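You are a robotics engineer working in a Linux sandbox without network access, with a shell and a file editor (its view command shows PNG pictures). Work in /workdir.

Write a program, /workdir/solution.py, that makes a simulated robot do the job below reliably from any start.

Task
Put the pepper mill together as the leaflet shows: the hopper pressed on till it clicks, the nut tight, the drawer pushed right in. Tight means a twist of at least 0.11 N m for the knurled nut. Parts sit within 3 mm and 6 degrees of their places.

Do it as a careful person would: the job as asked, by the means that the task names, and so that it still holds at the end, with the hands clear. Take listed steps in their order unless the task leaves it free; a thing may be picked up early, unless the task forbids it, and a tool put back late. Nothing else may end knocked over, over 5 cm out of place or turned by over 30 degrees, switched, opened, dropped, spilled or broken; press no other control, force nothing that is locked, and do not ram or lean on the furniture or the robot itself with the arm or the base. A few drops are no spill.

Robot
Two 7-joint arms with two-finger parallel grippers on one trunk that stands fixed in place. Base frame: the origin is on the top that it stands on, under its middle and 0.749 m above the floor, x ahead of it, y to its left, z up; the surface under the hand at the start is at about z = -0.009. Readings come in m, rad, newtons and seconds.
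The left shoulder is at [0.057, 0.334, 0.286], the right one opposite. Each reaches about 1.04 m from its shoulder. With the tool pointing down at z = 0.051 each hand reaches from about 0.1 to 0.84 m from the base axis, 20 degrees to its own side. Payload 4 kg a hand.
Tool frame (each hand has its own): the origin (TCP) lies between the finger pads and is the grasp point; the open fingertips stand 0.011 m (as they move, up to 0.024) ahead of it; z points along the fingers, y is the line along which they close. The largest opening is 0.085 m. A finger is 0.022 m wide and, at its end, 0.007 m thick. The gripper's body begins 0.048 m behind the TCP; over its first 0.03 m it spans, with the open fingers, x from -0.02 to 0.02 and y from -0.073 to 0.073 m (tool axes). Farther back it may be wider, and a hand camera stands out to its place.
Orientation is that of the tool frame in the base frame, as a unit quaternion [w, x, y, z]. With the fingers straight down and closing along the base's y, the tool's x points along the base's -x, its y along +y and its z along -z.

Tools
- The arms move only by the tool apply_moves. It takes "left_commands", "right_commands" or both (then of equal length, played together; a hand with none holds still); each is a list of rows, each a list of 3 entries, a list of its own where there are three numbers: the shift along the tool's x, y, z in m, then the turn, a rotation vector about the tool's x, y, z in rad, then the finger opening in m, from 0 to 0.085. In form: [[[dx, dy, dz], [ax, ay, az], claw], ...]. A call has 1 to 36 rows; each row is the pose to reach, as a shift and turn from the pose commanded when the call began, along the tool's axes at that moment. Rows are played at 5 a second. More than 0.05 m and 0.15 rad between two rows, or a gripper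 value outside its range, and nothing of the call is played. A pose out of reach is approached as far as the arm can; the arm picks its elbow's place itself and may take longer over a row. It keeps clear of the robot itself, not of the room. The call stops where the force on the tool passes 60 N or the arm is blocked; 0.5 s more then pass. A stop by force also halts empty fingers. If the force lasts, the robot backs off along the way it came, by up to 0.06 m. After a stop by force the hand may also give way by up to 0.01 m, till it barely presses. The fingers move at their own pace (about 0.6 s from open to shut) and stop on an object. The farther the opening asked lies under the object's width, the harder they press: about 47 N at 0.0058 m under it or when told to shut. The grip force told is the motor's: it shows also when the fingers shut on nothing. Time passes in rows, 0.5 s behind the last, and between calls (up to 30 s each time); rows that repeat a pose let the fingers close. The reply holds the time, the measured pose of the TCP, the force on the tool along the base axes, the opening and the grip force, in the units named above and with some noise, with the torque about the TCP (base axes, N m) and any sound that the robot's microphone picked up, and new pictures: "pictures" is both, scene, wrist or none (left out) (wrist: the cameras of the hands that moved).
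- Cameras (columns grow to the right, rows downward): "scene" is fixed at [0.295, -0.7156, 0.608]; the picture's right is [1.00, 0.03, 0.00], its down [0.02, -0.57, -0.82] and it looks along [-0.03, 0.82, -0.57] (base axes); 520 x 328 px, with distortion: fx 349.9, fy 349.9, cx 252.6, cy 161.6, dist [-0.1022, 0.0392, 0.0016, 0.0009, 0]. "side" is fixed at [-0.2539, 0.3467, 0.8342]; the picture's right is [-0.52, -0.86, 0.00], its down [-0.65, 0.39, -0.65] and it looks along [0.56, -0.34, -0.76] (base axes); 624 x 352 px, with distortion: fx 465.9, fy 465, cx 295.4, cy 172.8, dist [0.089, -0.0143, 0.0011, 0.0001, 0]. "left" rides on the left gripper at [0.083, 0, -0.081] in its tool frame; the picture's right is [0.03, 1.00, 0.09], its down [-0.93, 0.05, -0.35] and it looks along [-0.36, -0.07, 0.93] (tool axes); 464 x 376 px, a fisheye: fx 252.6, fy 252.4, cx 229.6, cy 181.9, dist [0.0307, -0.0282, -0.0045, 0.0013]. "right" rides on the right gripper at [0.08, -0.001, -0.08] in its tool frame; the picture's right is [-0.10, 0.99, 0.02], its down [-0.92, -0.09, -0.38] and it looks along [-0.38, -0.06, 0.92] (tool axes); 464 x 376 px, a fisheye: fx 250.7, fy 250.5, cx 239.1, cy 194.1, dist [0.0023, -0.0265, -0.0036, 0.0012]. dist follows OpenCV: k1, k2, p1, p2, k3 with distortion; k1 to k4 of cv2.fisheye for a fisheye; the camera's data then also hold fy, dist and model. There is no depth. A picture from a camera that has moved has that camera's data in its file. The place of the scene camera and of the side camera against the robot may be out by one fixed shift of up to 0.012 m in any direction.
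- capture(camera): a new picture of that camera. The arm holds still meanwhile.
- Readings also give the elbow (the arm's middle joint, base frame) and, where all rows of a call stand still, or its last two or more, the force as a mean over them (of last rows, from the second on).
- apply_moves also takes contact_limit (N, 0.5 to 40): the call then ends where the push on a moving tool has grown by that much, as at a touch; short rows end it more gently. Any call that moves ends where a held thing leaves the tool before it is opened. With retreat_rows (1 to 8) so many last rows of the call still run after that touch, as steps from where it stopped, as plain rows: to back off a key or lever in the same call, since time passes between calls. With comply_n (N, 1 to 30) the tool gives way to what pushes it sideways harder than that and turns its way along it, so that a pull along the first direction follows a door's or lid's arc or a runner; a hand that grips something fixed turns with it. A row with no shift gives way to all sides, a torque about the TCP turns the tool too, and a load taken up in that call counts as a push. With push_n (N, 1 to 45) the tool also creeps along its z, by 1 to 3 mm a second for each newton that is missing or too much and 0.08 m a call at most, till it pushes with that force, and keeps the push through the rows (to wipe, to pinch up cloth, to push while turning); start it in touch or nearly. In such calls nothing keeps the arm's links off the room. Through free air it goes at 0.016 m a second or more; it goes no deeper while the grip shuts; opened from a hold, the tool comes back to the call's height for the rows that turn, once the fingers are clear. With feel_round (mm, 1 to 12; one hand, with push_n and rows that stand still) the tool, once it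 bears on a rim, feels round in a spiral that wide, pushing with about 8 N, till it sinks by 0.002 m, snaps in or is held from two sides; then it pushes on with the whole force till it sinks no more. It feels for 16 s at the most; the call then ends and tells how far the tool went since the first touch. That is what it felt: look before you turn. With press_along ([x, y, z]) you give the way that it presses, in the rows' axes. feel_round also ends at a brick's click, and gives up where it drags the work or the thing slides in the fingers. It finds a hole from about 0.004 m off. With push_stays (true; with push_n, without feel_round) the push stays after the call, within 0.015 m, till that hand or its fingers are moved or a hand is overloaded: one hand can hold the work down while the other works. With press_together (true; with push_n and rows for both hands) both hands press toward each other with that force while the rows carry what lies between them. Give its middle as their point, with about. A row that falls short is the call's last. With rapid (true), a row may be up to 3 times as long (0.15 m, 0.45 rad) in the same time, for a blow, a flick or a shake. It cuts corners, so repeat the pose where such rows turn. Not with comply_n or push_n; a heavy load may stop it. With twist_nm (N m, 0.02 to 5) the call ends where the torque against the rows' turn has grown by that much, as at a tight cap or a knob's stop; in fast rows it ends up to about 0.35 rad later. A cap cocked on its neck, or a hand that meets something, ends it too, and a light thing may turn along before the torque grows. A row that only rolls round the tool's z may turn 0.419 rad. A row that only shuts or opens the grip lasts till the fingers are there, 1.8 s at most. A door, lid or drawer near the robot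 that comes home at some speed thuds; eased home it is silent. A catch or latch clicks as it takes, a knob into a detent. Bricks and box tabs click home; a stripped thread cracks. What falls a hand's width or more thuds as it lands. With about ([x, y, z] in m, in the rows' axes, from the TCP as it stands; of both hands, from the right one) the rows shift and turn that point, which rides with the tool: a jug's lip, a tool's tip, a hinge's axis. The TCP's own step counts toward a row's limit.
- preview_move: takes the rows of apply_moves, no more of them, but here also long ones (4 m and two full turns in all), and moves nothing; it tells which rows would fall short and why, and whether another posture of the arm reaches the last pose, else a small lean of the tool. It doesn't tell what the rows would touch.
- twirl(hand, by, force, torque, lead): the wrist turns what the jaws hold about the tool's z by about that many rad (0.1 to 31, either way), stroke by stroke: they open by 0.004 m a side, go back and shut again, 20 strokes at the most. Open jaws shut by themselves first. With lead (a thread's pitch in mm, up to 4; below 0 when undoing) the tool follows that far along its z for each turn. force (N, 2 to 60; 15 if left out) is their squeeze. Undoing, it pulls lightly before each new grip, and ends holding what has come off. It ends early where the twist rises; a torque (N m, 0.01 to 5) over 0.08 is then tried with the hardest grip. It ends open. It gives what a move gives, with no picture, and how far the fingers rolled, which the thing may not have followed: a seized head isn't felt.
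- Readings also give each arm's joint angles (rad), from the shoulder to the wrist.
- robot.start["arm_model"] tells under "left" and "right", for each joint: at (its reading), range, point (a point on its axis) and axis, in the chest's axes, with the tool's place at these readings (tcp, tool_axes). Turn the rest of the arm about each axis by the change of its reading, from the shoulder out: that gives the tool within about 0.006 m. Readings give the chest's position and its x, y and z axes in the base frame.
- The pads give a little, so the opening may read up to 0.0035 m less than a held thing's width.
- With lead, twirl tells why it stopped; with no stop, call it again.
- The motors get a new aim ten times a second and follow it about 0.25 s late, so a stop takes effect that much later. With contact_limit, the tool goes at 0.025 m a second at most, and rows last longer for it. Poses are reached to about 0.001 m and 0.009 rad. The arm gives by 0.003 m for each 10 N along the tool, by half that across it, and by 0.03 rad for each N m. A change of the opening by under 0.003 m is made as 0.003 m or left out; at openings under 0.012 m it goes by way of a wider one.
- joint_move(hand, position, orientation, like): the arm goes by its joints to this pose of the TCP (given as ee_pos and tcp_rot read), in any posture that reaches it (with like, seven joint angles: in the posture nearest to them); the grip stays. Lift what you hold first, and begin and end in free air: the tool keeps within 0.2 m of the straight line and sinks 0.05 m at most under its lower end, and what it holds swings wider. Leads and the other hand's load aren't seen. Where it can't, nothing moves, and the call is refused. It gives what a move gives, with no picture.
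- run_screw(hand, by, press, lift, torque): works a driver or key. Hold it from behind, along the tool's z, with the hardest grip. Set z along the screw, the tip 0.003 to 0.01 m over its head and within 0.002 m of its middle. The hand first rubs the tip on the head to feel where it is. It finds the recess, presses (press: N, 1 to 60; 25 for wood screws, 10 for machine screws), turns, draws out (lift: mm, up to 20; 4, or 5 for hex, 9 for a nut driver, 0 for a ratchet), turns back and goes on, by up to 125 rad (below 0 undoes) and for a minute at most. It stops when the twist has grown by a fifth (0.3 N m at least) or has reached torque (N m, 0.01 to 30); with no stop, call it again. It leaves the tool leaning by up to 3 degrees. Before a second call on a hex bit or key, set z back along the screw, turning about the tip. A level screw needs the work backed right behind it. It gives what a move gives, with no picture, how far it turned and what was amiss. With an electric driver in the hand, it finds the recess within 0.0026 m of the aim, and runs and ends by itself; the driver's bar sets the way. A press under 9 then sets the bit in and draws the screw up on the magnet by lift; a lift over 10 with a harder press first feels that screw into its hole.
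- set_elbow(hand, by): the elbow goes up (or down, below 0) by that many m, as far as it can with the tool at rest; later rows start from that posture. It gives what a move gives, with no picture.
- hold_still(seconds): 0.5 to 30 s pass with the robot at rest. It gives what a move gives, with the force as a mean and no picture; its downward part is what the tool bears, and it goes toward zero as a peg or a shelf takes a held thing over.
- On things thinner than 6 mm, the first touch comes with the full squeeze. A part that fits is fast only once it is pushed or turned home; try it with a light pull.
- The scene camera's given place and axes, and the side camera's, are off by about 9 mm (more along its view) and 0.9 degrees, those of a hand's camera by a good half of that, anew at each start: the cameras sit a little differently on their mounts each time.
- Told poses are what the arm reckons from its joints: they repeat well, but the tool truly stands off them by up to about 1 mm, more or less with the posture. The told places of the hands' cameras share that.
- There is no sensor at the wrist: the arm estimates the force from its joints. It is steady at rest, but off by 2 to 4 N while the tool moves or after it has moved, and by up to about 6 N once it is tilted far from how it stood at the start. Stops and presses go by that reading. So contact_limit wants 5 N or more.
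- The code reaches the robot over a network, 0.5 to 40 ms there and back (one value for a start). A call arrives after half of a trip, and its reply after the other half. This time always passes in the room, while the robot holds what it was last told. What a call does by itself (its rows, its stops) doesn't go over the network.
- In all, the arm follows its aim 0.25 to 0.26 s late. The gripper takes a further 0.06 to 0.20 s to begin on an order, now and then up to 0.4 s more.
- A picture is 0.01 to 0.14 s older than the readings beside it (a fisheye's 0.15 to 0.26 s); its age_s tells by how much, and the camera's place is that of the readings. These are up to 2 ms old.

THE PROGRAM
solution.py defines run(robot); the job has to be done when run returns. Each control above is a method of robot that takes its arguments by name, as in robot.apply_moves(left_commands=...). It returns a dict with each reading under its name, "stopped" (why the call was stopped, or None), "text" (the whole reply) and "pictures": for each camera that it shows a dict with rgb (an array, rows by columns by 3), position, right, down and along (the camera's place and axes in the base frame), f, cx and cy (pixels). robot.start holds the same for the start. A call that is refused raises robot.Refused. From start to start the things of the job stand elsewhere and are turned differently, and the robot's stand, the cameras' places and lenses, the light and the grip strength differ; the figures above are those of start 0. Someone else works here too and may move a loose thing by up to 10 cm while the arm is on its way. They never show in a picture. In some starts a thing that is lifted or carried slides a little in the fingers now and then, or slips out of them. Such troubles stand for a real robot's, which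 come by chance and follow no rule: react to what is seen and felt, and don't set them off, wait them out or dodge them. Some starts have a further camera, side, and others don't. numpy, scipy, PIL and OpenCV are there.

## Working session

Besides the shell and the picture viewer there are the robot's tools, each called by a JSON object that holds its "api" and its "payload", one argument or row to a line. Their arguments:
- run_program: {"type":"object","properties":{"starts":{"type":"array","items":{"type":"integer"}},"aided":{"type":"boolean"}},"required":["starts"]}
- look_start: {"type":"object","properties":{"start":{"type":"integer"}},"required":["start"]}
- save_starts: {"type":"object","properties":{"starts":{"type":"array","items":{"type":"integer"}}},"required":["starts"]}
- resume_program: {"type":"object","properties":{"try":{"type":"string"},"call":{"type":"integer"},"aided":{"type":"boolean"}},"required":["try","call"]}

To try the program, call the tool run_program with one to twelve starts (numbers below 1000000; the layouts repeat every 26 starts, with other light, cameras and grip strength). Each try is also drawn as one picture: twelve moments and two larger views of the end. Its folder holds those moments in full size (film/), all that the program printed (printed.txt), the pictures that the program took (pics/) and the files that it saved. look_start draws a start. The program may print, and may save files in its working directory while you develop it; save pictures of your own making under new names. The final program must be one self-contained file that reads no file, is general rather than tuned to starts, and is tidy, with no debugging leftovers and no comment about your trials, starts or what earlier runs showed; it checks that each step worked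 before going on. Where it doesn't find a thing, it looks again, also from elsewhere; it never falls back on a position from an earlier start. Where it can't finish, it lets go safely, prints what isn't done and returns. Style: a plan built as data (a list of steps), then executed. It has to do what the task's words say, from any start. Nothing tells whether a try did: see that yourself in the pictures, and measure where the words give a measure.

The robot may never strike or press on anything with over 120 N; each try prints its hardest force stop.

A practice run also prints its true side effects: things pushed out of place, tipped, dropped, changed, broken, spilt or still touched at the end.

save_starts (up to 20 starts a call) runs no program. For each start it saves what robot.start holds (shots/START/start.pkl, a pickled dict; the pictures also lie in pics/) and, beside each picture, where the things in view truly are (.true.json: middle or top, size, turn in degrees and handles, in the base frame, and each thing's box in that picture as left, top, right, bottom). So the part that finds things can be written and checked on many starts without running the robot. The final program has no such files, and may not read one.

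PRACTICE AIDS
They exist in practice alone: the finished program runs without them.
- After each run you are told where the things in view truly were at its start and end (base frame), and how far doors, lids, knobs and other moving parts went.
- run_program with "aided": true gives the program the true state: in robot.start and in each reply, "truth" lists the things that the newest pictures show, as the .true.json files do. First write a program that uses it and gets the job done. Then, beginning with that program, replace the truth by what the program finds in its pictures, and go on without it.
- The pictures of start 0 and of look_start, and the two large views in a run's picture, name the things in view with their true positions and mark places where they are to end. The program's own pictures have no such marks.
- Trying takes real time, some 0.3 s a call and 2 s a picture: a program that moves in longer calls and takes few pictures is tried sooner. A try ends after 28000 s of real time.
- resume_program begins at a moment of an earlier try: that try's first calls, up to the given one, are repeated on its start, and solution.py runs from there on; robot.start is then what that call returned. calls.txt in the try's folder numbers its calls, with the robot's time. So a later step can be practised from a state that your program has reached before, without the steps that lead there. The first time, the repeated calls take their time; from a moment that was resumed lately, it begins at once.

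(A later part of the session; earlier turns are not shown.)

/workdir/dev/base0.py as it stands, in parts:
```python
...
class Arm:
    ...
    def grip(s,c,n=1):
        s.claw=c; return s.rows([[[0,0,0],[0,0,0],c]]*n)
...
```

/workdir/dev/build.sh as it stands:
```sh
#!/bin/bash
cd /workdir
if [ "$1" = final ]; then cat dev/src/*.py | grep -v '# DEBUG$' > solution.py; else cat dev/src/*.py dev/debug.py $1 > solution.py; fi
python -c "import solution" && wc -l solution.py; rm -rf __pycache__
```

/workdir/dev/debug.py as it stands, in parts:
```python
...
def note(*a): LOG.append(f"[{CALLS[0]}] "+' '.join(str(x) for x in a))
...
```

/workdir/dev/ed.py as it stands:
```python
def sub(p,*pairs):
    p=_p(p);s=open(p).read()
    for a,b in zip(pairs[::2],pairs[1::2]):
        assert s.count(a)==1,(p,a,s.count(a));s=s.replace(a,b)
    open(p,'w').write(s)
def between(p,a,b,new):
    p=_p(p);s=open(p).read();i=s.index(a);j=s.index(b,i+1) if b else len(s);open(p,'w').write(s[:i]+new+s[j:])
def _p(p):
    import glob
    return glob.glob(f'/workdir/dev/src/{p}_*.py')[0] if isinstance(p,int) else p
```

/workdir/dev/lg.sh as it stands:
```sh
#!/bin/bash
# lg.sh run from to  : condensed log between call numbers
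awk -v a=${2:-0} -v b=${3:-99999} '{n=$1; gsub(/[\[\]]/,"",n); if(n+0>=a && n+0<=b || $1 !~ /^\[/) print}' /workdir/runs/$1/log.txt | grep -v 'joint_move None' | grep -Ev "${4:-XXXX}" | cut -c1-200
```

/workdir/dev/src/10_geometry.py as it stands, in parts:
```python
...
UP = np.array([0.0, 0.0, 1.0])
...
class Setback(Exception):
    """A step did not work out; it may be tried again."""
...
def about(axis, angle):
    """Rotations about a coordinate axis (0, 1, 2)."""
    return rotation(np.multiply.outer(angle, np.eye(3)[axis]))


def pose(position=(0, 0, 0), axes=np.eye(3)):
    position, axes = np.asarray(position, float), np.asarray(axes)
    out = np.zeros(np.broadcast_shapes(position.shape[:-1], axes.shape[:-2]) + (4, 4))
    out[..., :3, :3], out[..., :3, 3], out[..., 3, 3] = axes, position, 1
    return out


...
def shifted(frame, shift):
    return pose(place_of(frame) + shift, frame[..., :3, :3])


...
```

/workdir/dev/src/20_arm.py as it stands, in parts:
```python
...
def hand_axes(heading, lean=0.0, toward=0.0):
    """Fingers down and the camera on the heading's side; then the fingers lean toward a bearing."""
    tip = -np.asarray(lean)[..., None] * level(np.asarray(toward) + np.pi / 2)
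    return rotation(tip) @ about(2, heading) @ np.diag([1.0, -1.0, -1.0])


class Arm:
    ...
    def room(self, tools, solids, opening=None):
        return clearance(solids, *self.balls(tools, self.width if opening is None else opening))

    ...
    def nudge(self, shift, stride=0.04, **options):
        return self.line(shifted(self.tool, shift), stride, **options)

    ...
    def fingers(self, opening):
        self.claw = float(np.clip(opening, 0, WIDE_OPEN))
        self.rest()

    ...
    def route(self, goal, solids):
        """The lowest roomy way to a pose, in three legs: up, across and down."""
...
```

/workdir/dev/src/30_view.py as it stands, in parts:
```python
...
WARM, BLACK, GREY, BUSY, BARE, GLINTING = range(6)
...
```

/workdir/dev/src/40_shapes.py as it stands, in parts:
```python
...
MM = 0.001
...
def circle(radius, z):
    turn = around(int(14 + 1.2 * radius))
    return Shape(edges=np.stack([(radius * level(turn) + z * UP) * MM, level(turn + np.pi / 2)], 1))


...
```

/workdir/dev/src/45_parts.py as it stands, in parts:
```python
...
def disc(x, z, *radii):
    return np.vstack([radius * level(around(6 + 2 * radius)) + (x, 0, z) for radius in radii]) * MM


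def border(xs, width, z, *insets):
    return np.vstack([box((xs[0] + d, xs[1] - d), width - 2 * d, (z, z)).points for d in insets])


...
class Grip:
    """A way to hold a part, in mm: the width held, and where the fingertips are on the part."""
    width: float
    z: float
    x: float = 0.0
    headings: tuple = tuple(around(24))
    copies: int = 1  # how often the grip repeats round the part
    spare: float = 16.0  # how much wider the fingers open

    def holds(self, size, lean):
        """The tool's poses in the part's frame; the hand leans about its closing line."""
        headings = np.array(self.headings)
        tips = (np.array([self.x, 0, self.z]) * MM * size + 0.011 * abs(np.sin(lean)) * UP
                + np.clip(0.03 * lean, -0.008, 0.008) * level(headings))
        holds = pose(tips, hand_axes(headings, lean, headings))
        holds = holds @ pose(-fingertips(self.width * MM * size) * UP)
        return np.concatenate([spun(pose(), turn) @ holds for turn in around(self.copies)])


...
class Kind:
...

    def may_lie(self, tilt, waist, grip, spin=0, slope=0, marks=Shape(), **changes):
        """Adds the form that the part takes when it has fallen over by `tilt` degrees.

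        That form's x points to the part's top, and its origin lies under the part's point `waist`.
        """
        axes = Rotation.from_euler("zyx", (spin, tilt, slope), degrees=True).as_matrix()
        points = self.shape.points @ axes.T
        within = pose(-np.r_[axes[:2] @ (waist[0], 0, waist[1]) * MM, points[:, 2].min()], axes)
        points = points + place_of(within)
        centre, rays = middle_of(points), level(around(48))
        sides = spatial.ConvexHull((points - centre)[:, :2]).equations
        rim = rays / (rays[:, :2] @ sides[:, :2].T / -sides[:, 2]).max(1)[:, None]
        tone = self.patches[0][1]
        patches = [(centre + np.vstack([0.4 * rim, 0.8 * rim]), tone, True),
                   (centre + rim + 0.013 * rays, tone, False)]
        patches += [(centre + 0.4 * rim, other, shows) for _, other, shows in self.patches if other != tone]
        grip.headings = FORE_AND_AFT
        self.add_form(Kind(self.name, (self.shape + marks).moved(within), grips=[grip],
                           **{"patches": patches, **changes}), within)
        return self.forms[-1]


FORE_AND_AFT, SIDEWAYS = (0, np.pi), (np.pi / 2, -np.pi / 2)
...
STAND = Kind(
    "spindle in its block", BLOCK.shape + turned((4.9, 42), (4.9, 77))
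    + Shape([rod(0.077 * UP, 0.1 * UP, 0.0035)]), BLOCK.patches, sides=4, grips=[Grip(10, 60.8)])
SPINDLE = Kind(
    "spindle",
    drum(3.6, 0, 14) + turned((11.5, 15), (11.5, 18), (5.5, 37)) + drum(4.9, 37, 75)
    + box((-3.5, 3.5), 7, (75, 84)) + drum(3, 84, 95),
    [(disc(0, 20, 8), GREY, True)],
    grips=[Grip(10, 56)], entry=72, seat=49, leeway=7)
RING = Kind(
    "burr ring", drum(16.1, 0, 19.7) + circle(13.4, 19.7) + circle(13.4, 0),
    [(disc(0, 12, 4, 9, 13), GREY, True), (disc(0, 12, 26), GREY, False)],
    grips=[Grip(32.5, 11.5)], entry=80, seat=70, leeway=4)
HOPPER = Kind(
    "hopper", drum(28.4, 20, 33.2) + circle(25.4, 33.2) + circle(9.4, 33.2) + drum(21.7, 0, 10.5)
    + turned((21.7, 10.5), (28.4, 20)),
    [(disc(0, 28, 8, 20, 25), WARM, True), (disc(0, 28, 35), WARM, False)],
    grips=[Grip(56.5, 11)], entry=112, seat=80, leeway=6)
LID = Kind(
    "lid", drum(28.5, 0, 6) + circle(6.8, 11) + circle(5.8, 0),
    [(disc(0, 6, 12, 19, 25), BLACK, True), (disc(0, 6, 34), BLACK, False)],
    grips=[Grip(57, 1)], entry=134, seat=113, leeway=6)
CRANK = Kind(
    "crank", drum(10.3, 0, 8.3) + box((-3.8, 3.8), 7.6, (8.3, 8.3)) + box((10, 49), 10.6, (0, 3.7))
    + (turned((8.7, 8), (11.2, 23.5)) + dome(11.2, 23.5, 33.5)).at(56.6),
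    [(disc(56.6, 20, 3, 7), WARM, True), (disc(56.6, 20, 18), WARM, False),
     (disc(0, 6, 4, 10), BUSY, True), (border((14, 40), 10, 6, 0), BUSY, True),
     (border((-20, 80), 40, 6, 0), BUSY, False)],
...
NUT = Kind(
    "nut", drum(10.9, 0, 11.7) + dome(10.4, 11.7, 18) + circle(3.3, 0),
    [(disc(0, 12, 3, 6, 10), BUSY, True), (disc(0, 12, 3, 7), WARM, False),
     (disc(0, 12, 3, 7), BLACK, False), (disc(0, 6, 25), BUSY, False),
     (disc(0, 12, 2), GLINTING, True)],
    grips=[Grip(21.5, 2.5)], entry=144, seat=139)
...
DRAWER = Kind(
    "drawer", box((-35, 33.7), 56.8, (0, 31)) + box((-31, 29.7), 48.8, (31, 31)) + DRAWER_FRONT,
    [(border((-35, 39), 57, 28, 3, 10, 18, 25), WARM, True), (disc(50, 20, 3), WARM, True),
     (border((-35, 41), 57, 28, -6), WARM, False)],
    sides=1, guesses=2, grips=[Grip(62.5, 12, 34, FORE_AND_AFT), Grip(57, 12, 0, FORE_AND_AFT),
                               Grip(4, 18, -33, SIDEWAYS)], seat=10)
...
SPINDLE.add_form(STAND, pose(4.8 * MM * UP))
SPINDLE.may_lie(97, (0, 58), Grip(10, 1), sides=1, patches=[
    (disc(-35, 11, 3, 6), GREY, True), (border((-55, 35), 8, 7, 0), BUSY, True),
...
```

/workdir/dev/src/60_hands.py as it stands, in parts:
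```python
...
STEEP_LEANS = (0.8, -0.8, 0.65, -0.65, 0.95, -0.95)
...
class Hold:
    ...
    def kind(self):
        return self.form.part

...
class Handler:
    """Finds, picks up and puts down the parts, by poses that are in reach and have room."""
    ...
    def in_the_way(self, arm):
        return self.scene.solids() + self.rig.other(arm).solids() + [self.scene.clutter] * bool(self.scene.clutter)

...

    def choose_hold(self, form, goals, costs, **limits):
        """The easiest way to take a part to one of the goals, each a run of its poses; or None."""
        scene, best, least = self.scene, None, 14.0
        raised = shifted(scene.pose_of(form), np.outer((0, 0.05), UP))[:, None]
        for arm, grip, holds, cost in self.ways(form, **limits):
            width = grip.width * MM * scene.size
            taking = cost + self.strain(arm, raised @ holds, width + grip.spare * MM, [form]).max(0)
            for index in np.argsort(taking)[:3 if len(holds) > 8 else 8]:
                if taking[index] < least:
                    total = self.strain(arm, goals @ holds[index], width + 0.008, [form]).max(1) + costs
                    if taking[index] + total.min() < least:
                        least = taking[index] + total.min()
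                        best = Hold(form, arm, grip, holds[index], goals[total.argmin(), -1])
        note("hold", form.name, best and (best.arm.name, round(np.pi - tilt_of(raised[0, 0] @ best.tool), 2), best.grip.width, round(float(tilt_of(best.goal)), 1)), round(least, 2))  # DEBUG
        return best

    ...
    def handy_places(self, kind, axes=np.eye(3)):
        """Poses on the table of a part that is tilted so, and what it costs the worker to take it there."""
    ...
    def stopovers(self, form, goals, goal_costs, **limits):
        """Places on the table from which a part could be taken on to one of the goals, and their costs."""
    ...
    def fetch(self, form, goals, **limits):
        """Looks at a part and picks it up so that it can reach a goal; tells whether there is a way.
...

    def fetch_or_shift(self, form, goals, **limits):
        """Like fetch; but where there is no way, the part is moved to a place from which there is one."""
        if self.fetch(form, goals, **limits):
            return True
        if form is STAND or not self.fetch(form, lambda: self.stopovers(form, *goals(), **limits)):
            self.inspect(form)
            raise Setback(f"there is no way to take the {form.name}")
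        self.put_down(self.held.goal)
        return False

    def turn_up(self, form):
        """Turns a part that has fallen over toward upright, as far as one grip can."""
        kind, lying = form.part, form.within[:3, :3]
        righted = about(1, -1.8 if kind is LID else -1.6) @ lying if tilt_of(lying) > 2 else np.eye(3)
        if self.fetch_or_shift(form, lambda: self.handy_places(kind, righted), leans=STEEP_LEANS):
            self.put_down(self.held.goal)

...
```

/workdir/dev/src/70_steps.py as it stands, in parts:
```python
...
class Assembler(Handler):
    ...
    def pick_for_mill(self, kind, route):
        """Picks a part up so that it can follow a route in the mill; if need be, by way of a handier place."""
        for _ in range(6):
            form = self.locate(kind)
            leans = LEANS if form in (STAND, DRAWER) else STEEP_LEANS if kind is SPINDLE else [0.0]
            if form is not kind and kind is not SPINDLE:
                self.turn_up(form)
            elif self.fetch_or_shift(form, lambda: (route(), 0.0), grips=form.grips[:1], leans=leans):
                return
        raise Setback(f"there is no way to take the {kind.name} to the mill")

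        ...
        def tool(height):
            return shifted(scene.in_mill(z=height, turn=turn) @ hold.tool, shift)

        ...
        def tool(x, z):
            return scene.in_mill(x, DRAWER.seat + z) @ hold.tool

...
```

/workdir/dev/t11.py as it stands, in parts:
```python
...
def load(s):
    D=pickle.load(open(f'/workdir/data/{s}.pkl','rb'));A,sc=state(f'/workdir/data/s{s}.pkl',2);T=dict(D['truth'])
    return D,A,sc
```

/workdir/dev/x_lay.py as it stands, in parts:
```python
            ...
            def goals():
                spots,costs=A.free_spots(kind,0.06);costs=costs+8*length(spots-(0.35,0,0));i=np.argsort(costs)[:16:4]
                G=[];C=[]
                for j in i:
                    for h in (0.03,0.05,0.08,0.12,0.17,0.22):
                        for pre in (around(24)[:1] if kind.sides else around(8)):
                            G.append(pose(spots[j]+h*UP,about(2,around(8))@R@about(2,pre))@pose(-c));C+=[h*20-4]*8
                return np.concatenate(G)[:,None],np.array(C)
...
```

{"api": "run_program", "payload": {
  "starts": [4,5,6,15,24,30,31,32],
  "aided": true
}}

```text
start 4: the program ran to its end; ended at 1696 s after 985 calls; force stops 0; side effects: none; picture: runs/034_start4/film.png
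truly, at the start (base frame, m): pepper mill case middle [0.381, 0.068, 0.032], turned -160.0 degrees; grinder spindle middle [0.27, -0.152, 0.044], turned 49.0 degrees; burr ring middle [0.38, -0.065, 0.003], turned 122.0 degrees; hopper lid middle [0.134, -0.004, -0.001], turned -107.0 degrees; crank middle [0.231, -0.266, 0.01], turned -63.0 degrees; pepper drawer middle [0.109, 0.115, 0.011], turned -23.0 degrees; brass hopper middle [0.229, 0.368, 0.01], turned 86.0 degrees; knurled nut middle [0.229, 0.085, 0.002], turned 0.0 degrees; pepper mill leaflet middle [0.565, -0.084, 0.136], turned -94.0 degrees; spindle block middle [0.27, -0.152, 0.004], turned -101.0 degrees; brass finial middle [0.305, -0.323, 0.005], turned -77.0 degrees; pillar candle middle [0.354, -0.407, 0.028], turned -81.0 degrees
truly, at the end (base frame, m): pepper mill case middle [0.394, 0.024, 0.032], turned -164.0 degrees; grinder spindle middle [0.394, 0.024, 0.086], turned 105.0 degrees; burr ring middle [0.394, 0.025, 0.07], turned -119.0 degrees; hopper lid middle [0.394, 0.025, 0.107], turned 11.0 degrees; crank middle [0.366, 0.017, 0.127], turned -165.0 degrees; pepper drawer middle [0.389, 0.038, 0.021], turned -164.0 degrees; brass hopper middle [0.394, 0.024, 0.086], turned -149.0 degrees; knurled nut middle [0.393, 0.024, 0.13], turned -56.0 degrees
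the nut on the thread: the nut has been moved
the nut on the thread: the part slipped out of the right hand
the drawer in its opening: the part slipped out of the right hand
the drawer right in: the case was not where it had been seen
the drawer right in: the case was not where it had been seen
The pepper mill is put together.

start 5: the program ran to its end; ended at 1319 s after 729 calls; force stops 0; side effects: none; picture: runs/034_start5/film.png
truly, at the start (base frame, m): pepper mill case middle [0.353, -0.203, 0.037], turned 124.0 degrees; grinder spindle middle [0.182, -0.293, 0.049], turned 104.0 degrees; burr ring middle [0.206, -0.093, 0.007], turned 170.0 degrees; hopper lid middle [0.368, -0.321, 0.003], turned -7.0 degrees; crank middle [0.246, -0.189, 0.014], turned -130.0 degrees; pepper drawer middle [0.215, 0.004, 0.015], turned 51.0 degrees; brass hopper middle [0.284, 0.199, 0.014], turned -29.0 degrees; knurled nut middle [0.227, 0.115, 0.006], turned 163.0 degrees; pepper mill leaflet middle [0.543, -0.15, 0.134], turned -92.0 degrees; pillar candle middle [0.297, -0.456, 0.028], turned -73.0 degrees; brass finial middle [0.244, -0.418, 0.007], turned -62.0 degrees; spindle block middle [0.182, -0.293, 0.007], turned -91.0 degrees; brass finial middle [0.188, -0.39, 0.007], turned -88.0 degrees; brass finial middle [0.236, -0.5, 0.007], turned -110.0 degrees; wide pane middle [0.193, -0.565, 0.059], turned 0.0 degrees
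truly, at the end (base frame, m): pepper mill case middle [0.357, -0.058, 0.037], turned 164.0 degrees; grinder spindle middle [0.357, -0.058, 0.093], turned 165.0 degrees; burr ring middle [0.357, -0.058, 0.077], turned -106.0 degrees; hopper lid middle [0.357, -0.058, 0.116], turned 58.0 degrees; crank middle [0.329, -0.05, 0.137], turned 164.0 degrees; pepper drawer middle [0.361, -0.043, 0.025], turned 164.0 degrees; brass hopper middle [0.357, -0.058, 0.094], turned 57.0 degrees; knurled nut middle [0.357, -0.058, 0.14], turned -145.0 degrees
The pepper mill is put together.

start 6: the program ran to its end; ended at 1904 s after 1118 calls; force stops 0; side effects: none; picture: runs/034_start6/film.png
truly, at the start (base frame, m): pepper mill case middle [0.305, -0.131, 0.04], turned -174.0 degrees; grinder spindle middle [0.334, -0.264, 0.053], turned 30.0 degrees; burr ring middle [0.258, 0.165, 0.009], turned 62.0 degrees; hopper lid middle [0.146, -0.255, 0.004], turned 168.0 degrees; crank middle [0.214, -0.352, 0.016], turned -179.0 degrees; pepper drawer middle [0.105, -0.094, 0.017], turned 127.0 degrees; brass hopper middle [0.049, 0.132, 0.016], turned -154.0 degrees; knurled nut middle [0.271, -0.006, 0.008], turned 15.0 degrees; pepper mill leaflet middle [0.545, -0.203, 0.126], turned -83.0 degrees; pillar candle middle [0.377, -0.472, 0.031], turned -47.0 degrees; spindle block middle [0.334, -0.264, 0.009], turned -75.0 degrees; brass finial middle [0.253, -0.417, 0.009], turned -94.0 degrees; brass finial middle [0.293, -0.504, 0.009], turned -88.0 degrees; wide pane middle [0.276, -0.567, 0.065], turned 2.0 degrees; brass finial middle [0.187, -0.433, 0.009], turned -140.0 degrees; wide pane middle [0.277, -0.612, 0.065], turned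 2.0 degrees
truly, at the end (base frame, m): pepper mill case middle [0.299, -0.152, 0.04], turned 177.0 degrees; grinder spindle middle [0.3, -0.152, 0.098], turned 178.0 degrees; burr ring middle [0.3, -0.151, 0.081], turned 153.0 degrees; hopper lid middle [0.3, -0.152, 0.121], turned -123.0 degrees; crank middle [0.269, -0.15, 0.143], turned 177.0 degrees; pepper drawer middle [0.3, -0.136, 0.028], turned 177.0 degrees; brass hopper middle [0.299, -0.152, 0.099], turned -59.0 degrees; knurled nut middle [0.299, -0.152, 0.146], turned -113.0 degrees
the hopper on the case: the part slipped out of the right hand
the hopper on the case: there is no way to take the hopper
the hopper on the case: there is no way to take the hopper
the hopper on the case: there is no way to take the hopper
the hopper on the case: there is no way to take the hopper
the crank on the spindle's square: the part slipped out of the left hand
the crank on the spindle's square: the part slipped out of the left hand
The pepper mill is put together.

start 15: the program ran to its end; ended at 645 s after 385 calls; force stops 0; side effects: none; picture: runs/034_start15/film.png
truly, at the start (base frame, m): pepper mill case middle [0.312, 0.088, 0.036], turned 0.0 degrees; grinder spindle middle [0.114, -0.045, 0.048], turned -64.0 degrees; burr ring middle [0.325, 0.349, 0.006], turned 162.0 degrees; hopper lid middle [0.249, -0.045, 0.002], turned -153.0 degrees; crank middle [0.198, 0.091, 0.013], turned -95.0 degrees; pepper drawer middle [0.179, 0.235, 0.014], turned 85.0 degrees; brass hopper middle [0.227, 0.456, 0.013], turned 80.0 degrees; knurled nut middle [0.375, 0.161, 0.005], turned 137.0 degrees; pepper mill leaflet middle [0.553, 0.084, 0.122], turned -102.0 degrees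; pillar candle middle [0.353, -0.212, 0.027], turned -145.0 degrees
truly, at the end (base frame, m): pepper mill case middle [0.312, 0.089, 0.036], turned 0.0 degrees; grinder spindle middle [0.312, 0.089, 0.091], turned -126.0 degrees; burr ring middle [0.312, 0.088, 0.075], turned 92.0 degrees; hopper lid middle [0.249, -0.045, 0.002], turned -153.0 degrees; crank middle [0.198, 0.091, 0.013], turned -95.0 degrees; pepper drawer middle [0.179, 0.235, 0.014], turned 85.0 degrees; brass hopper middle [0.449, 0.161, 0.021], turned 22.0 degrees; knurled nut middle [0.375, 0.161, 0.005], turned 137.0 degrees
the hopper on the case: the part slipped out of the right hand
the hopper on the case: the part slipped out of the right hand
the hopper on the case: there is no way to take the hopper
the hopper on the case: there is no way to take the hopper
the hopper on the case: there is no way to take the hopper
the hopper on the case: there is no way to take the hopper
the hopper on the case: there is no way to take the hopper
the hopper on the case: there is no way to take the hopper
Not done: the hopper on the case; the hopper clicked home; the lid on the hopper; the crank on the spindle's square; the nut on the thread; the nut tight; the crank pointing as on the leaflet; the drawer in its opening; the drawer right in

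start 24: the program ran to its end; ended at 1256 s after 659 calls; force stops 0; side effects: none; picture: runs/034_start24/film.png
truly, at the start (base frame, m): pepper mill case middle [0.437, -0.113, 0.031], turned 89.0 degrees; grinder spindle middle [0.443, -0.239, 0.043], turned 88.0 degrees; burr ring middle [0.326, -0.076, 0.001], turned 92.0 degrees; hopper lid middle [0.53, -0.071, -0.003], turned 24.0 degrees; crank middle [0.608, -0.256, 0.008], turned 172.0 degrees; pepper drawer middle [0.319, -0.203, 0.009], turned 64.0 degrees; brass hopper middle [0.041, -0.162, 0.008], turned -81.0 degrees; knurled nut middle [0.266, -0.043, 0.0], turned 29.0 degrees; pepper mill leaflet middle [0.442, 0.195, 0.116], turned 13.0 degrees; pillar candle middle [0.695, -0.009, 0.024], turned 46.0 degrees; spindle block middle [0.443, -0.239, 0.001], turned 12.0 degrees; brass finial middle [0.716, -0.078, 0.002], turned 57.0 degrees; brass finial middle [0.652, -0.166, 0.002], turned 38.0 degrees; brass finial middle [0.733, -0.118, 0.002], turned -2.0 degrees; wide pane middle [0.802, -0.119, 0.058], turned 90.0 degrees; brass finial middle [0.749, -0.168, 0.002], turned 0.0 degrees
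truly, at the end (base frame, m): pepper mill case middle [0.425, -0.123, 0.031], turned 80.0 degrees; grinder spindle middle [0.425, -0.122, 0.086], turned 77.0 degrees; burr ring middle [0.425, -0.122, 0.07], turned 93.0 degrees; hopper lid middle [0.425, -0.123, 0.108], turned 11.0 degrees; crank middle [0.431, -0.093, 0.129], turned 78.0 degrees; pepper drawer middle [0.44, -0.126, 0.019], turned 80.0 degrees; brass hopper middle [0.425, -0.123, 0.086], turned -117.0 degrees; knurled nut middle [0.425, -0.122, 0.131], turned 152.0 degrees
The pepper mill is put together.

start 30: the program ran to its end; ended at 1346 s after 804 calls; force stops 0; side effects: none; picture: runs/034_start30/film.png
truly, at the start (base frame, m): pepper mill case middle [0.381, 0.068, 0.032], turned -160.0 degrees; grinder spindle middle [0.27, -0.152, 0.044], turned 49.0 degrees; burr ring middle [0.38, -0.065, 0.003], turned 122.0 degrees; hopper lid middle [0.134, -0.004, -0.001], turned -107.0 degrees; crank middle [0.231, -0.266, 0.01], turned -63.0 degrees; pepper drawer middle [0.108, 0.115, 0.011], turned -23.0 degrees; brass hopper middle [0.229, 0.368, 0.01], turned 86.0 degrees; knurled nut middle [0.229, 0.085, 0.002], turned 0.0 degrees; pepper mill leaflet middle [0.565, -0.084, 0.136], turned -94.0 degrees; spindle block middle [0.27, -0.152, 0.004], turned -101.0 degrees; brass finial middle [0.305, -0.322, 0.005], turned -77.0 degrees; pillar candle middle [0.354, -0.407, 0.028], turned -81.0 degrees; brass finial middle [0.279, -0.392, 0.005], turned -81.0 degrees; brass finial middle [0.234, -0.38, 0.005], turned -106.0 degrees; brass finial middle [0.18, -0.334, 0.005], turned -35.0 degrees; wide pane middle [0.259, -0.47, 0.055], turned 43.0 degrees
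truly, at the end (base frame, m): pepper mill case middle [0.348, 0.015, 0.032], turned -167.0 degrees; grinder spindle middle [0.348, 0.015, 0.086], turned 13.0 degrees; burr ring middle [0.348, 0.016, 0.07], turned -139.0 degrees; hopper lid middle [0.348, 0.015, 0.107], turned 18.0 degrees; crank middle [0.32, 0.008, 0.127], turned -166.0 degrees; pepper drawer middle [0.344, 0.029, 0.021], turned -167.0 degrees; brass hopper middle [0.348, 0.015, 0.086], turned 100.0 degrees; knurled nut middle [0.347, 0.015, 0.13], turned -84.0 degrees
the case in reach of both hands: the case was not where it had been seen
The pepper mill is put together.

start 31: the program ran to its end; ended at 1292 s after 745 calls; force stops 0; side effects: none; picture: runs/034_start31/film.png
truly, at the start (base frame, m): pepper mill case middle [0.353, -0.203, 0.037], turned 124.0 degrees; grinder spindle middle [0.182, -0.293, 0.049], turned 104.0 degrees; burr ring middle [0.206, -0.093, 0.007], turned 170.0 degrees; hopper lid middle [0.368, -0.321, 0.003], turned -7.0 degrees; crank middle [0.246, -0.189, 0.014], turned -130.0 degrees; pepper drawer middle [0.215, 0.004, 0.015], turned 51.0 degrees; brass hopper middle [0.284, 0.199, 0.014], turned -29.0 degrees; knurled nut middle [0.227, 0.115, 0.006], turned 163.0 degrees; pillar candle middle [0.297, -0.456, 0.028], turned -73.0 degrees; pepper mill leaflet middle [0.543, -0.15, 0.134], turned -92.0 degrees; brass finial middle [0.244, -0.418, 0.007], turned -62.0 degrees; brass finial middle [0.236, -0.5, 0.007], turned -110.0 degrees; wide pane middle [0.193, -0.565, 0.059], turned 0.0 degrees; wide pane middle [0.193, -0.607, 0.059], turned 0.0 degrees; lantern leaflet middle [0.499, -0.842, 0.134], turned -88.0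 degrees; narrow pane middle [0.193, -0.649, 0.059], turned 0.0 degrees
truly, at the end (base frame, m): pepper mill case middle [0.342, -0.049, 0.037], turned 165.0 degrees; grinder spindle middle [0.342, -0.048, 0.093], turned 161.0 degrees; burr ring middle [0.342, -0.048, 0.077], turned -94.0 degrees; hopper lid middle [0.342, -0.048, 0.116], turned 62.0 degrees; crank middle [0.313, -0.04, 0.137], turned 164.0 degrees; pepper drawer middle [0.346, -0.034, 0.025], turned 165.0 degrees; brass hopper middle [0.342, -0.049, 0.094], turned 30.0 degrees; knurled nut middle [0.341, -0.048, 0.14], turned -178.0 degrees
The pepper mill is put together.

start 32: the program ran to its end; ended at 1240 s after 687 calls; force stops 0; side effects: none; picture: runs/034_start32/film.png
truly, at the start (base frame, m): pepper mill case middle [0.305, -0.131, 0.04], turned -174.0 degrees; grinder spindle middle [0.334, -0.264, 0.053], turned 30.0 degrees; burr ring middle [0.258, 0.165, 0.009], turned 62.0 degrees; hopper lid middle [0.146, -0.255, 0.004], turned 168.0 degrees; crank middle [0.214, -0.352, 0.016], turned -179.0 degrees; pepper drawer middle [0.105, -0.094, 0.017], turned 127.0 degrees; brass hopper middle [0.049, 0.132, 0.016], turned -154.0 degrees; knurled nut middle [0.271, -0.006, 0.008], turned 15.0 degrees; pepper mill leaflet middle [0.545, -0.203, 0.126], turned -83.0 degrees; spindle block middle [0.334, -0.264, 0.009], turned -75.0 degrees; pillar candle middle [0.377, -0.472, 0.031], turned -47.0 degrees; brass finial middle [0.253, -0.417, 0.009], turned -94.0 degrees; wide pane middle [0.276, -0.567, 0.065], turned 2.0 degrees; brass finial middle [0.187, -0.433, 0.009], turned -140.0 degrees; brass finial middle [0.293, -0.504, 0.009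], turned -88.0 degrees
truly, at the end (base frame, m): pepper mill case middle [0.359, -0.169, 0.04], turned -175.0 degrees; grinder spindle middle [0.358, -0.169, 0.098], turned -176.0 degrees; burr ring middle [0.359, -0.169, 0.081], turned 170.0 degrees; hopper lid middle [0.359, -0.169, 0.121], turned -113.0 degrees; crank middle [0.327, -0.17, 0.143], turned -177.0 degrees; pepper drawer middle [0.357, -0.153, 0.028], turned -175.0 degrees; brass hopper middle [0.359, -0.169, 0.099], turned -67.0 degrees; knurled nut middle [0.358, -0.169, 0.146], turned -124.0 degrees
the case in reach of both hands: the case was not where it had been seen
The pepper mill is put together.
```

```bash
cd /workdir && grep -n "hopper on the case" runs/034_start15/log.txt | head -2; dev/lg.sh 034_start15 235 400 'search|in hand' | cut -c1-170 | tail -75
```

```text
51:[182] == the hopper on the case 312.7 182
70:[236] == the hopper on the case 392.2 236
[235] hover 0.0 0.0 12 0
[236]   > apply_moves stopped in row 5 (right hand): the held thing left the tool; the commanded pose is now the measured one [] thud [0.38 0.28 0.18] 392.2
[236] !! the part slipped out of the right hand
[236] == the hopper on the case 392.2 236
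[264] hold hopper ('right', 0.0, 56.5, 0.0) 0.37
[277] track hopper 2 0.67 [-0.48  0.27]
[277] hold hopper ('right', 0.0, 56.5, 0.0) 0.37
[281] track hopper 1 0.69 [ 0.96 -0.76]
[281]   err hopper [-0.38  0.05  1.13] 
[287] grip hopper 53.3 55.3 [-0.4  -0.37  0.15]
[288] bias [-0.34  0.11  0.  ]
[289] hover 0.0 0.0 13 1
[290]   > apply_moves stopped in row 5 (right hand): the held thing left the tool; the commanded pose is now the measured one [] thud [0.39 0.28 0.2 ] 482.1
[290] !! the part slipped out of the right hand
[290] == the hopper on the case 482.1 290
[328] hold hopper None 14.0
[328] hold hopper None 14.0
[341] track hopper 2 0.39 [0.61 0.31]
[341] !! there is no way to take the hopper
[341] == the hopper on the case 573.0 341
[341] hold hopper None 14.0
[341] hold hopper None 14.0
[346]   stray left 0.151 [0.55 0.17 0.84 0.02 0.64 0.14 0.59]
[349] track hopper 2 0.36 [-1.19 -0.49]
[349] !! there is no way to take the hopper
[349] == the hopper on the case 585.6 349
[349] hold hopper None 14.0
[349] hold hopper None 14.0
[354]   stray left 0.133 [0.57 0.12 0.86 0.03 0.62 0.14 0.6 ]
[357] track hopper 2 0.39 [0.88 0.25]
[357] !! there is no way to take the hopper
[357] == the hopper on the case 598.4 357
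[357] hold hopper None 14.0
[357] hold hopper None 14.0
[362]   stray left 0.148 [0.55 0.17 0.84 0.02 0.65 0.15 0.6 ]
[365] track hopper 2 0.36 [-0.73 -0.19]
[365] !! there is no way to take the hopper
[365] == the hopper on the case 611.0 365
[365] hold hopper None 14.0
[365] hold hopper None 14.0
[370]   stray left 0.133 [0.57 0.12 0.85 0.02 0.61 0.14 0.58]
[373] track hopper 2 0.41 [0.8  0.01]
[373] !! there is no way to take the hopper
[373] == the hopper on the case 623.7 373
[373] hold hopper None 14.0
[373] hold hopper None 14.0
[378]   stray left 0.148 [0.54 0.16 0.83 0.02 0.63 0.14 0.58]
[381] track hopper 2 0.4 [-0.44 -0.01]
[381] !! there is no way to take the hopper
[381] == the hands clear 636.3 381
[385] cpu 59.659498515
```

View /workdir/runs/034_start15/film.png

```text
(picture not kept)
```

```bash
cd /workdir && a=$(grep "the part slipped" runs/034_start6/log.txt | head -1 | tr -d '[]' | cut -d' ' -f1); dev/lg.sh 034_start6 $((a-3)) 900 'search|stray|err case|track case|bias' | cut -c1-150 | head -130
```

```text
[191] grip hopper 58.0 58.2 [-0.05  0.57 -0.26]
[193] hover 0.0 0.0 12 0
[194]   > apply_moves stopped in row 5 (right hand): the held thing left the tool; the commanded pose is now the measured one [] thud [0.05 0.13 0.2 ]
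[194] !! the part slipped out of the right hand
[194] == the hopper on the case 316.6 194
[228] hold hopper None 14.0
[228] hold hopper None 14.0
[242] track hopper 2 0.45 [ 0.22 -0.13]
[242] !! there is no way to take the hopper
[242] == the hopper on the case 405.3 242
[242] hold hopper None 14.0
[242] hold hopper ('right', 0.45, 56.5, 3.1) 9.32
[255] track hopper 2 0.4 [0.17 0.23]
[255] hold hopper None 14.0
[271] track hopper 2 0.41 [-0.23  0.09]
[271] !! there is no way to take the hopper
[271] == the hopper on the case 462.2 271
[271] hold hopper None 14.0
[271] hold hopper None 14.0
[279] track hopper 2 0.38 [-0.05 -0.6 ]
[279] !! there is no way to take the hopper
[279] == the hopper on the case 474.2 279
[279] hold hopper None 14.0
[279] hold hopper None 14.0
[287] track hopper 2 0.43 [0.38 0.26]
[287] !! there is no way to take the hopper
[287] == the hopper on the case 486.2 287
[287] hold hopper None 14.0
[287] hold hopper ('right', 0.45, 56.5, 3.1) 8.62
[301] track hopper 2 0.42 [-0.5   0.09]
[301] hold hopper ('right', 0.45, 56.5, 3.1) 8.59
[305] track hopper 1 0.42 [-0.03  0.19]
[305]   err hopper#3 [-0.38  0.12 -0.73] tilt 180 180
[314] table felt 0.7500093946626075
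[319] grip hopper 58.0 58.2 [ 0.34  0.13 -1.27]
[354] hold hopper ('left', 0.65, 56.5, 1.5) 2.61
[362] track hopper 2 0.29 [-0.41 -0.32]
[362] hold hopper ('left', 0.65, 56.5, 1.5) 3.67
[367]   err hopper#3 [ 0.32 -0.2  -0.73] tilt 180 180
[373] table felt 0.4683369153058864
[378] grip hopper 58.0 58.2 [-0.13  0.25 -0.76]
[411] hold hopper ('left', 0.65, 56.5, 0.0) 9.08
[419] track hopper 2 0.44 [-0.31  0.02]
[419] hold hopper ('left', 0.65, 56.5, 0.0) 9.12
[426] track hopper 1 0.36 [0.83 0.98]
[426]   err hopper#2 [ 0.08  0.47 -0.13] tilt 71 71
[432] grip hopper 57.6 58.2 [-0.29 -0.07 -0.38]
[464] hold hopper ('left', 0.0, 56.5, 0.0) 0.0
[472] track hopper 2 0.48 [-0.09 -0.19]
[472] hold hopper ('left', 0.0, 56.5, 0.0) 0.0
[475] track hopper 1 0.58 [-0.92  0.74]
[475]   err hopper [-0.24 -0.17 -0.9 ] 
[483] grip hopper 57.2 58.2 [ 0.29 -0.32 -0.23]
[485] hover 0.0 0.0 12 0
[489]   in hand 85 hopper [-0.31  0.51 -1.2 ] tilt 0
[489] load hopper 0.6 -0.0 0.47 0.47
[494]   in hand 86 hopper [-0.82 -0.06 -0.59] tilt 0
[494] load hopper -0.1 -0.0 0.4 0.4
[500] lower hopper [0. 0. 0.] 0.0 1.3 [ 0.27 -0.43] [-1.9  1.   1.3]
[502] == the hopper clicked home 835.5 502
[519] touch 113 2.4999983355213917 stopped in row 11 (left hand): the force on the tool changed by as much as was asked; the commanded pose now lies o
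[520] press 15  137.5 48.800000000000004
[521] press 25  137.2 49.2
[522]   > apply_moves None [] snap 866.3
[522] press 35 snap 136.3 48.5
[523]   > apply_moves stopped in row 4 (left hand): the held thing left the tool; the commanded pose is now the measured one []  867.5
[524] == the lid on the hopper 868.6 524
[524] hold lid None 14.0
[524] hold lid ('left', 0.45, 57, 0.0) 2.96
[533] track lid 2 0.63 [1.2  0.48]
[533] hold lid ('left', 0.45, 57, 0.0) 2.96
[536] track lid 1 0.55 [-1.48 -0.6 ]
[536]   err lid [1.23 0.3  0.25] 
[542] table felt -0.5396039704459559
[547] grip lid 57.6 58.7 [-0.75  0.48 -0.22]
[557] hold lid ('left', 0.0, 57, 0.0) 0.16
[566] track lid 2 0.54 [ 0.18 -0.75]
[566] hold lid ('left', 0.0, 57, 0.0) 0.16
[571] track lid 1 0.52 [-0.38  0.8 ]
[571]   err lid [ 0.03  0.38 -1.03] 
[577] table felt 1.0112639794888043
[582] grip lid 56.4 58.7 [0.33 0.49 0.23]
[584] hover 0.0 0.0 12 0
[588]   in hand 97 lid [ 0.83 -0.1   0.64] tilt 0
[588] load lid -0.0 -0.0 0.45 0.45
[593]   in hand 98 lid [-0.33 -0.12 -0.26] tilt 0
[593] load lid 0.4 -0.0 0.34 0.34
[599] lower lid [0. 0. 0.] 0.0 1.5 [-0.9   0.22] [-0.3  0.5  1.7]
[601] == the crank on the spindle's square 973.5 601
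[601] hold crank ('left', 0.0, 20.5, 0.0) 3.67
[610] track crank 2 0.35 [0.79 0.38]
[610] hold crank ('left', 0.0, 20.5, 0.0) 3.77
[615] track crank 1 0.41 [ 1.42 -0.88]
[615]   err crank [1.82 0.3  0.28] 0.1
[621] table felt -0.14492892888566533
[626] grip crank 20.7 21.1 [ 0.37  0.52 -0.52]
[628]   > apply_moves stopped in row 3 (left hand): the held thing left the tool; the commanded pose is now the measured one []  [ 0.24 -0.35  0.05] 1
[628] !! the part slipped out of the left hand
[628] == the crank on the spindle's square 1010.3 628
[665] hold crank ('left', 0.0, 20.5, 0.0) 3.78
[674] track crank 2 0.17 [0.09 0.09]
[674] hold crank ('left', 0.0, 20.5, 0.0) 3.73
[678] track crank 1 0.22 [-0.61 -1.8 ]
[678]   err crank [ 0.68 -0.86 -0.79] -2.2
[684] table felt 0.5546469213848527
[689] grip crank 20.7 21.1 [-0.08 -0.35  0.82]
[691] hover 0.0 0.0 16 4
[692]   > apply_moves stopped in row 4 (left hand): the held thing left the tool; the commanded pose is now the measured one []  [ 0.24 -0.34  0.16] 1
[692] !! the part slipped out of the left hand
[692] == the crank on the spindle's square 1109.5 692
[716] hold crank ('left', 0.0, 20.5, 0.0) 0.53
[723] track crank 2 0.39 [0.25 0.51]
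[723] hold crank ('left', 0.0, 20.5, 0.0) 0.48
[727] track crank 1 0.25 [-0.81 -0.87]
[727]   err crank [ 0.76  0.9  -0.96] -0.4
[733] table felt 0.7698819420263805
[738] grip crank 20.7 21.1 [0.77 0.3  0.46]
[740] hover 0.0 0.0 17 5
[747]   in hand 123 crank [ 0.54 -0.16 -0.54] tilt 0
[747] load crank 0.1 -0.8 0.61 0.61
[753]   in hand 124 crank [-2.2   0.2   2.54] tilt 4
[753] load crank 0.8 4.9 0.53 0.53
[759] lower crank [0. 0. 0.] 0.41 8.0 [ 0.15 -1.1 ] [-0.4  0.8  2.1]
[766] lower crank [0. 0. 0.] 0.51 8.0 [ 0.03 -1.08] [-1.3  1.4  1.8]
[773] lower crank [0. 0. 0.] 0.61 8.2 [ 0.21 -0.87] [1.2 1.3 0.4]
[780] lower crank [0. 0. 0.] 0.71 8.3 [-0.19 -0.77] [1.1 2.3 2.1]
[787] lower crank [0. 0. 0.] 0.81 7.6 [-0.29 -0.28] [ 0.  -0.7  0.7]
[794] lower crank [0. 0. 0.] 0.91 7.4 [ 0.13 -0.7 ] [-0.6  0.7  1.8]
[801] lower crank [0. 0. 0.] 1.01 7.2 [ 0.16 -0.32] [0.9 0.3 0.4]
[808] lower crank [0. 0. 0.] 1.11 6.9 [ 0.3  -1.35] [0.  0.9 1.4]
```

```bash
cd /workdir && grep -h -B3 "the part slipped" runs/02[4-9]*/log.txt runs/03*/log.txt | grep -E "left the tool|thud" | cut -c1-40,100-200; grep -c "slipped" runs/03*/log.txt
```

```text
[205]   > apply_moves stopped in row 13 ose is now the measured one []  [0.16 0.1  0.12] 381.2
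[215]   > apply_moves stopped in row 8 (e is now the measured one [] thud [0.38 0.38 0.33] 377.6
[788]   > apply_moves stopped in row 5 (se is now the measured one [] thud [0.16 0.21 0.2 ] 1127.2
[292]   > apply_moves stopped in row 3 (se is now the measured one []  [0.29 0.29 0.06] 498.1
[236]   > apply_moves stopped in row 5 (se is now the measured one [] thud [0.38 0.28 0.18] 392.2
[290]   > apply_moves stopped in row 5 (se is now the measured one [] thud [0.39 0.28 0.2 ] 482.1
[443]   > apply_moves stopped in row 8 (se is now the measured one [] thud [0.27 0.08 0.2 ] 665.3
[795]   > apply_moves stopped in row 1 (se is now the measured one []  [0.29 0.22 0.07] 1375.9
[194]   > apply_moves stopped in row 5 (se is now the measured one [] thud [0.05 0.13 0.2 ] 316.6
[628]   > apply_moves stopped in row 3 (e is now the measured one []  [ 0.24 -0.35  0.05] 1010.3
[692]   > apply_moves stopped in row 4 (e is now the measured one []  [ 0.24 -0.34  0.16] 1109.5
runs/030_start1/log.txt:1
runs/031_start1/log.txt:1
runs/032_start1/log.txt:1
runs/033_start1/log.txt:1
runs/033_start9/log.txt:0
runs/034_start15/log.txt:2
runs/034_start24/log.txt:0
runs/034_start30/log.txt:0
runs/034_start31/log.txt:0
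runs/034_start32/log.txt:0
runs/034_start4/log.txt:2
runs/034_start5/log.txt:0
runs/034_start6/log.txt:3
```

```bash
cd /workdir && cat > /tmp/e.py <<'E'
exec(open('/workdir/dev/ed.py').read())
sub(45,'''    spare: float = 16.0  # how much wider the fingers open
''','''    spare: float = 16.0  # how much wider the fingers open
    slant: float = 0.0  # how far the faces that are held are turned about y from upright
''','''holds = pose(tips, hand_axes(headings, lean, headings))''','''holds = pose(tips, about(1, self.slant) @ hand_axes(headings, lean, headings))''',
'''def may_lie(self, tilt, waist, grip, spin=0''','''def may_lie(self, tilt, waist, *grips, spin=0''',
'''        grip.headings = FORE_AND_AFT
''','','grips=[grip],','grips=grips,')
between(45,'SPINDLE.may_lie(97',None,'''SPINDLE.may_lie(97, (0, 58), Grip(10, 1, 0, FORE_AND_AFT), sides=1, patches=[
    (disc(-35, 11, 3, 6), GREY, True), (border((-55, 35), 8, 7, 0), BUSY, True),
    (border((-72, 52), 46, 7, 0), BUSY, False), (border((-72, 52), 46, 7, 0), GREY, False)])
RING.may_lie(90, (0, 10), Grip(32.5, 3, 8, FORE_AND_AFT, copies=2), Grip(20, 8, 0, SIDEWAYS), guesses=7)
HOPPER.may_lie(71, (0, 26), Grip(56.5, 14, 0, FORE_AND_AFT), Grip(33.5, 20, -7, SIDEWAYS, slant=-0.33),
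               guesses=12)
HOPPER.may_lie(180, (0, 26), Grip(56.5, 1.5, 0, FORE_AND_AFT), Grip(43.5, 22), marks=circle(19.5, 0))
LID.may_lie(171.5, (0, 3), Grip(57, 1, 0, FORE_AND_AFT), Grip(57, 1), guesses=6)
NUT_ON_ITS_SIDE = NUT.may_lie(88, (0, 7), Grip(21.5, 1, 10, FORE_AND_AFT), Grip(18, 3, 2, SIDEWAYS))
NUT_UPSIDE_DOWN = NUT.may_lie(180, (0, 6), Grip(21.5, 1, 6, FORE_AND_AFT, copies=2), Grip(21.5, 4), patches=[
    (disc(0, 18, 1), GREY, True), (disc(0, 18, 8), BLACK, False), (disc(0, 18, 8), WARM, False),
    (disc(0, 6, 25), BUSY, False)])
DRAWER.may_lie(90, (36, 18), Grip(62.5, 58, 0, FORE_AND_AFT), Grip(35.7, 58, 0, SIDEWAYS),
               spin=180, sides=2, guesses=2)
DRAWER.may_lie(176, (0, 16), Grip(57, 6, 0, FORE_AND_AFT), spin=180, sides=2, guesses=2)
for way in (1, -1):
    DRAWER.may_lie(90, (2, 16), Grip(74, 41, 3, FORE_AND_AFT, spare=10), Grip(31, 36, 0, SIDEWAYS),
                   spin=90 * way, sides=2, guesses=2)
    CRANK.may_lie(75, (56.6, 23.5), Grip(22, 1, 0, FORE_AND_AFT), spin=90 * way, slope=-4 * way, sides=1,
                  patches=[(disc(-2, 11, 3, 7), WARM, True), (disc(-2, 11, 22), WARM, False),
                           (np.linspace((-21, -15 * way, 8), (-21, -62 * way, 8), 16) * MM, BUSY, True),
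                           (np.linspace((-3, -22 * way, 8), (-3, -62 * way, 8), 16) * MM, BUSY, False)])
''')
sub(60,'''lambda: self.handy_places(kind, righted), leans=STEEP_LEANS):''','''lambda: self.handy_places(kind, righted), STEEP_LEANS):''',
'''    def fetch_or_shift(self, form, goals, **limits):
        """Like fetch; but where there is no way, the part is moved to a place from which there is one."""
        if self.fetch(form, goals, **limits):
            return True
        if form is STAND or not self.fetch(form, lambda: self.stopovers(form, *goals(), **limits)):
''','''    def fetch_or_shift(self, form, goals, leans):
        """Fetches a part by its first grip; where there is no way, moves it to a place from which there is one."""
        limits = {"grips": form.grips[:1], "leans": leans}
        if self.fetch(form, goals, **limits):
            return True
        if form is STAND or not self.fetch(form, lambda: self.stopovers(form, *goals(), **limits), least=24):
''',
'''    def choose_hold(self, form, goals, costs, **limits):''','''    def choose_hold(self, form, goals, costs, least=14.0, **limits):''',
'''scene, best, least = self.scene, None, 14.0''','''scene, best = self.scene, None''')
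sub(70,"self.fetch_or_shift(form, lambda: (route(), 0.0), grips=form.grips[:1], leans=leans)","self.fetch_or_shift(form, lambda: (route(), 0.0), leans)")
E
python /tmp/e.py
cat > dev/x_drop.py <<'E'
DROP={'p':0.5,'kinds':[SPINDLE,RING,HOPPER,LID,CRANK,NUT,DRAWER],'rng':None}
_pick=Handler.pick_up
def _pick_up(self,hold):
    _pick(self,hold)
    if DROP['rng'] is None: DROP['rng']=np.random.default_rng(int(abs(self.scene.gauge[0])*1e9))
    r=DROP['rng']
    if hold.kind in DROP['kinds']:
        DROP['kinds'].remove(hold.kind)
        if r.random()<DROP['p']:
            arm=hold.arm;claw=arm.claw;h=r.uniform(0.05,0.15)
            while h>0 and arm.room(shifted(arm.tool,h*UP),self.in_the_way(arm))<0: h-=0.02
            arm.nudge(h*UP,0.03);arm.load=arm.load[:0];arm.fingers(arm.width+0.008);arm.fingers(claw)
            note('DROP',hold.kind.name,arm.tool[:3,3])
            raise Setback('test drop')
Handler.pick_up=_pick_up
E
dev/build.sh dev/x_drop.py
```

```text
2275 solution.py
```

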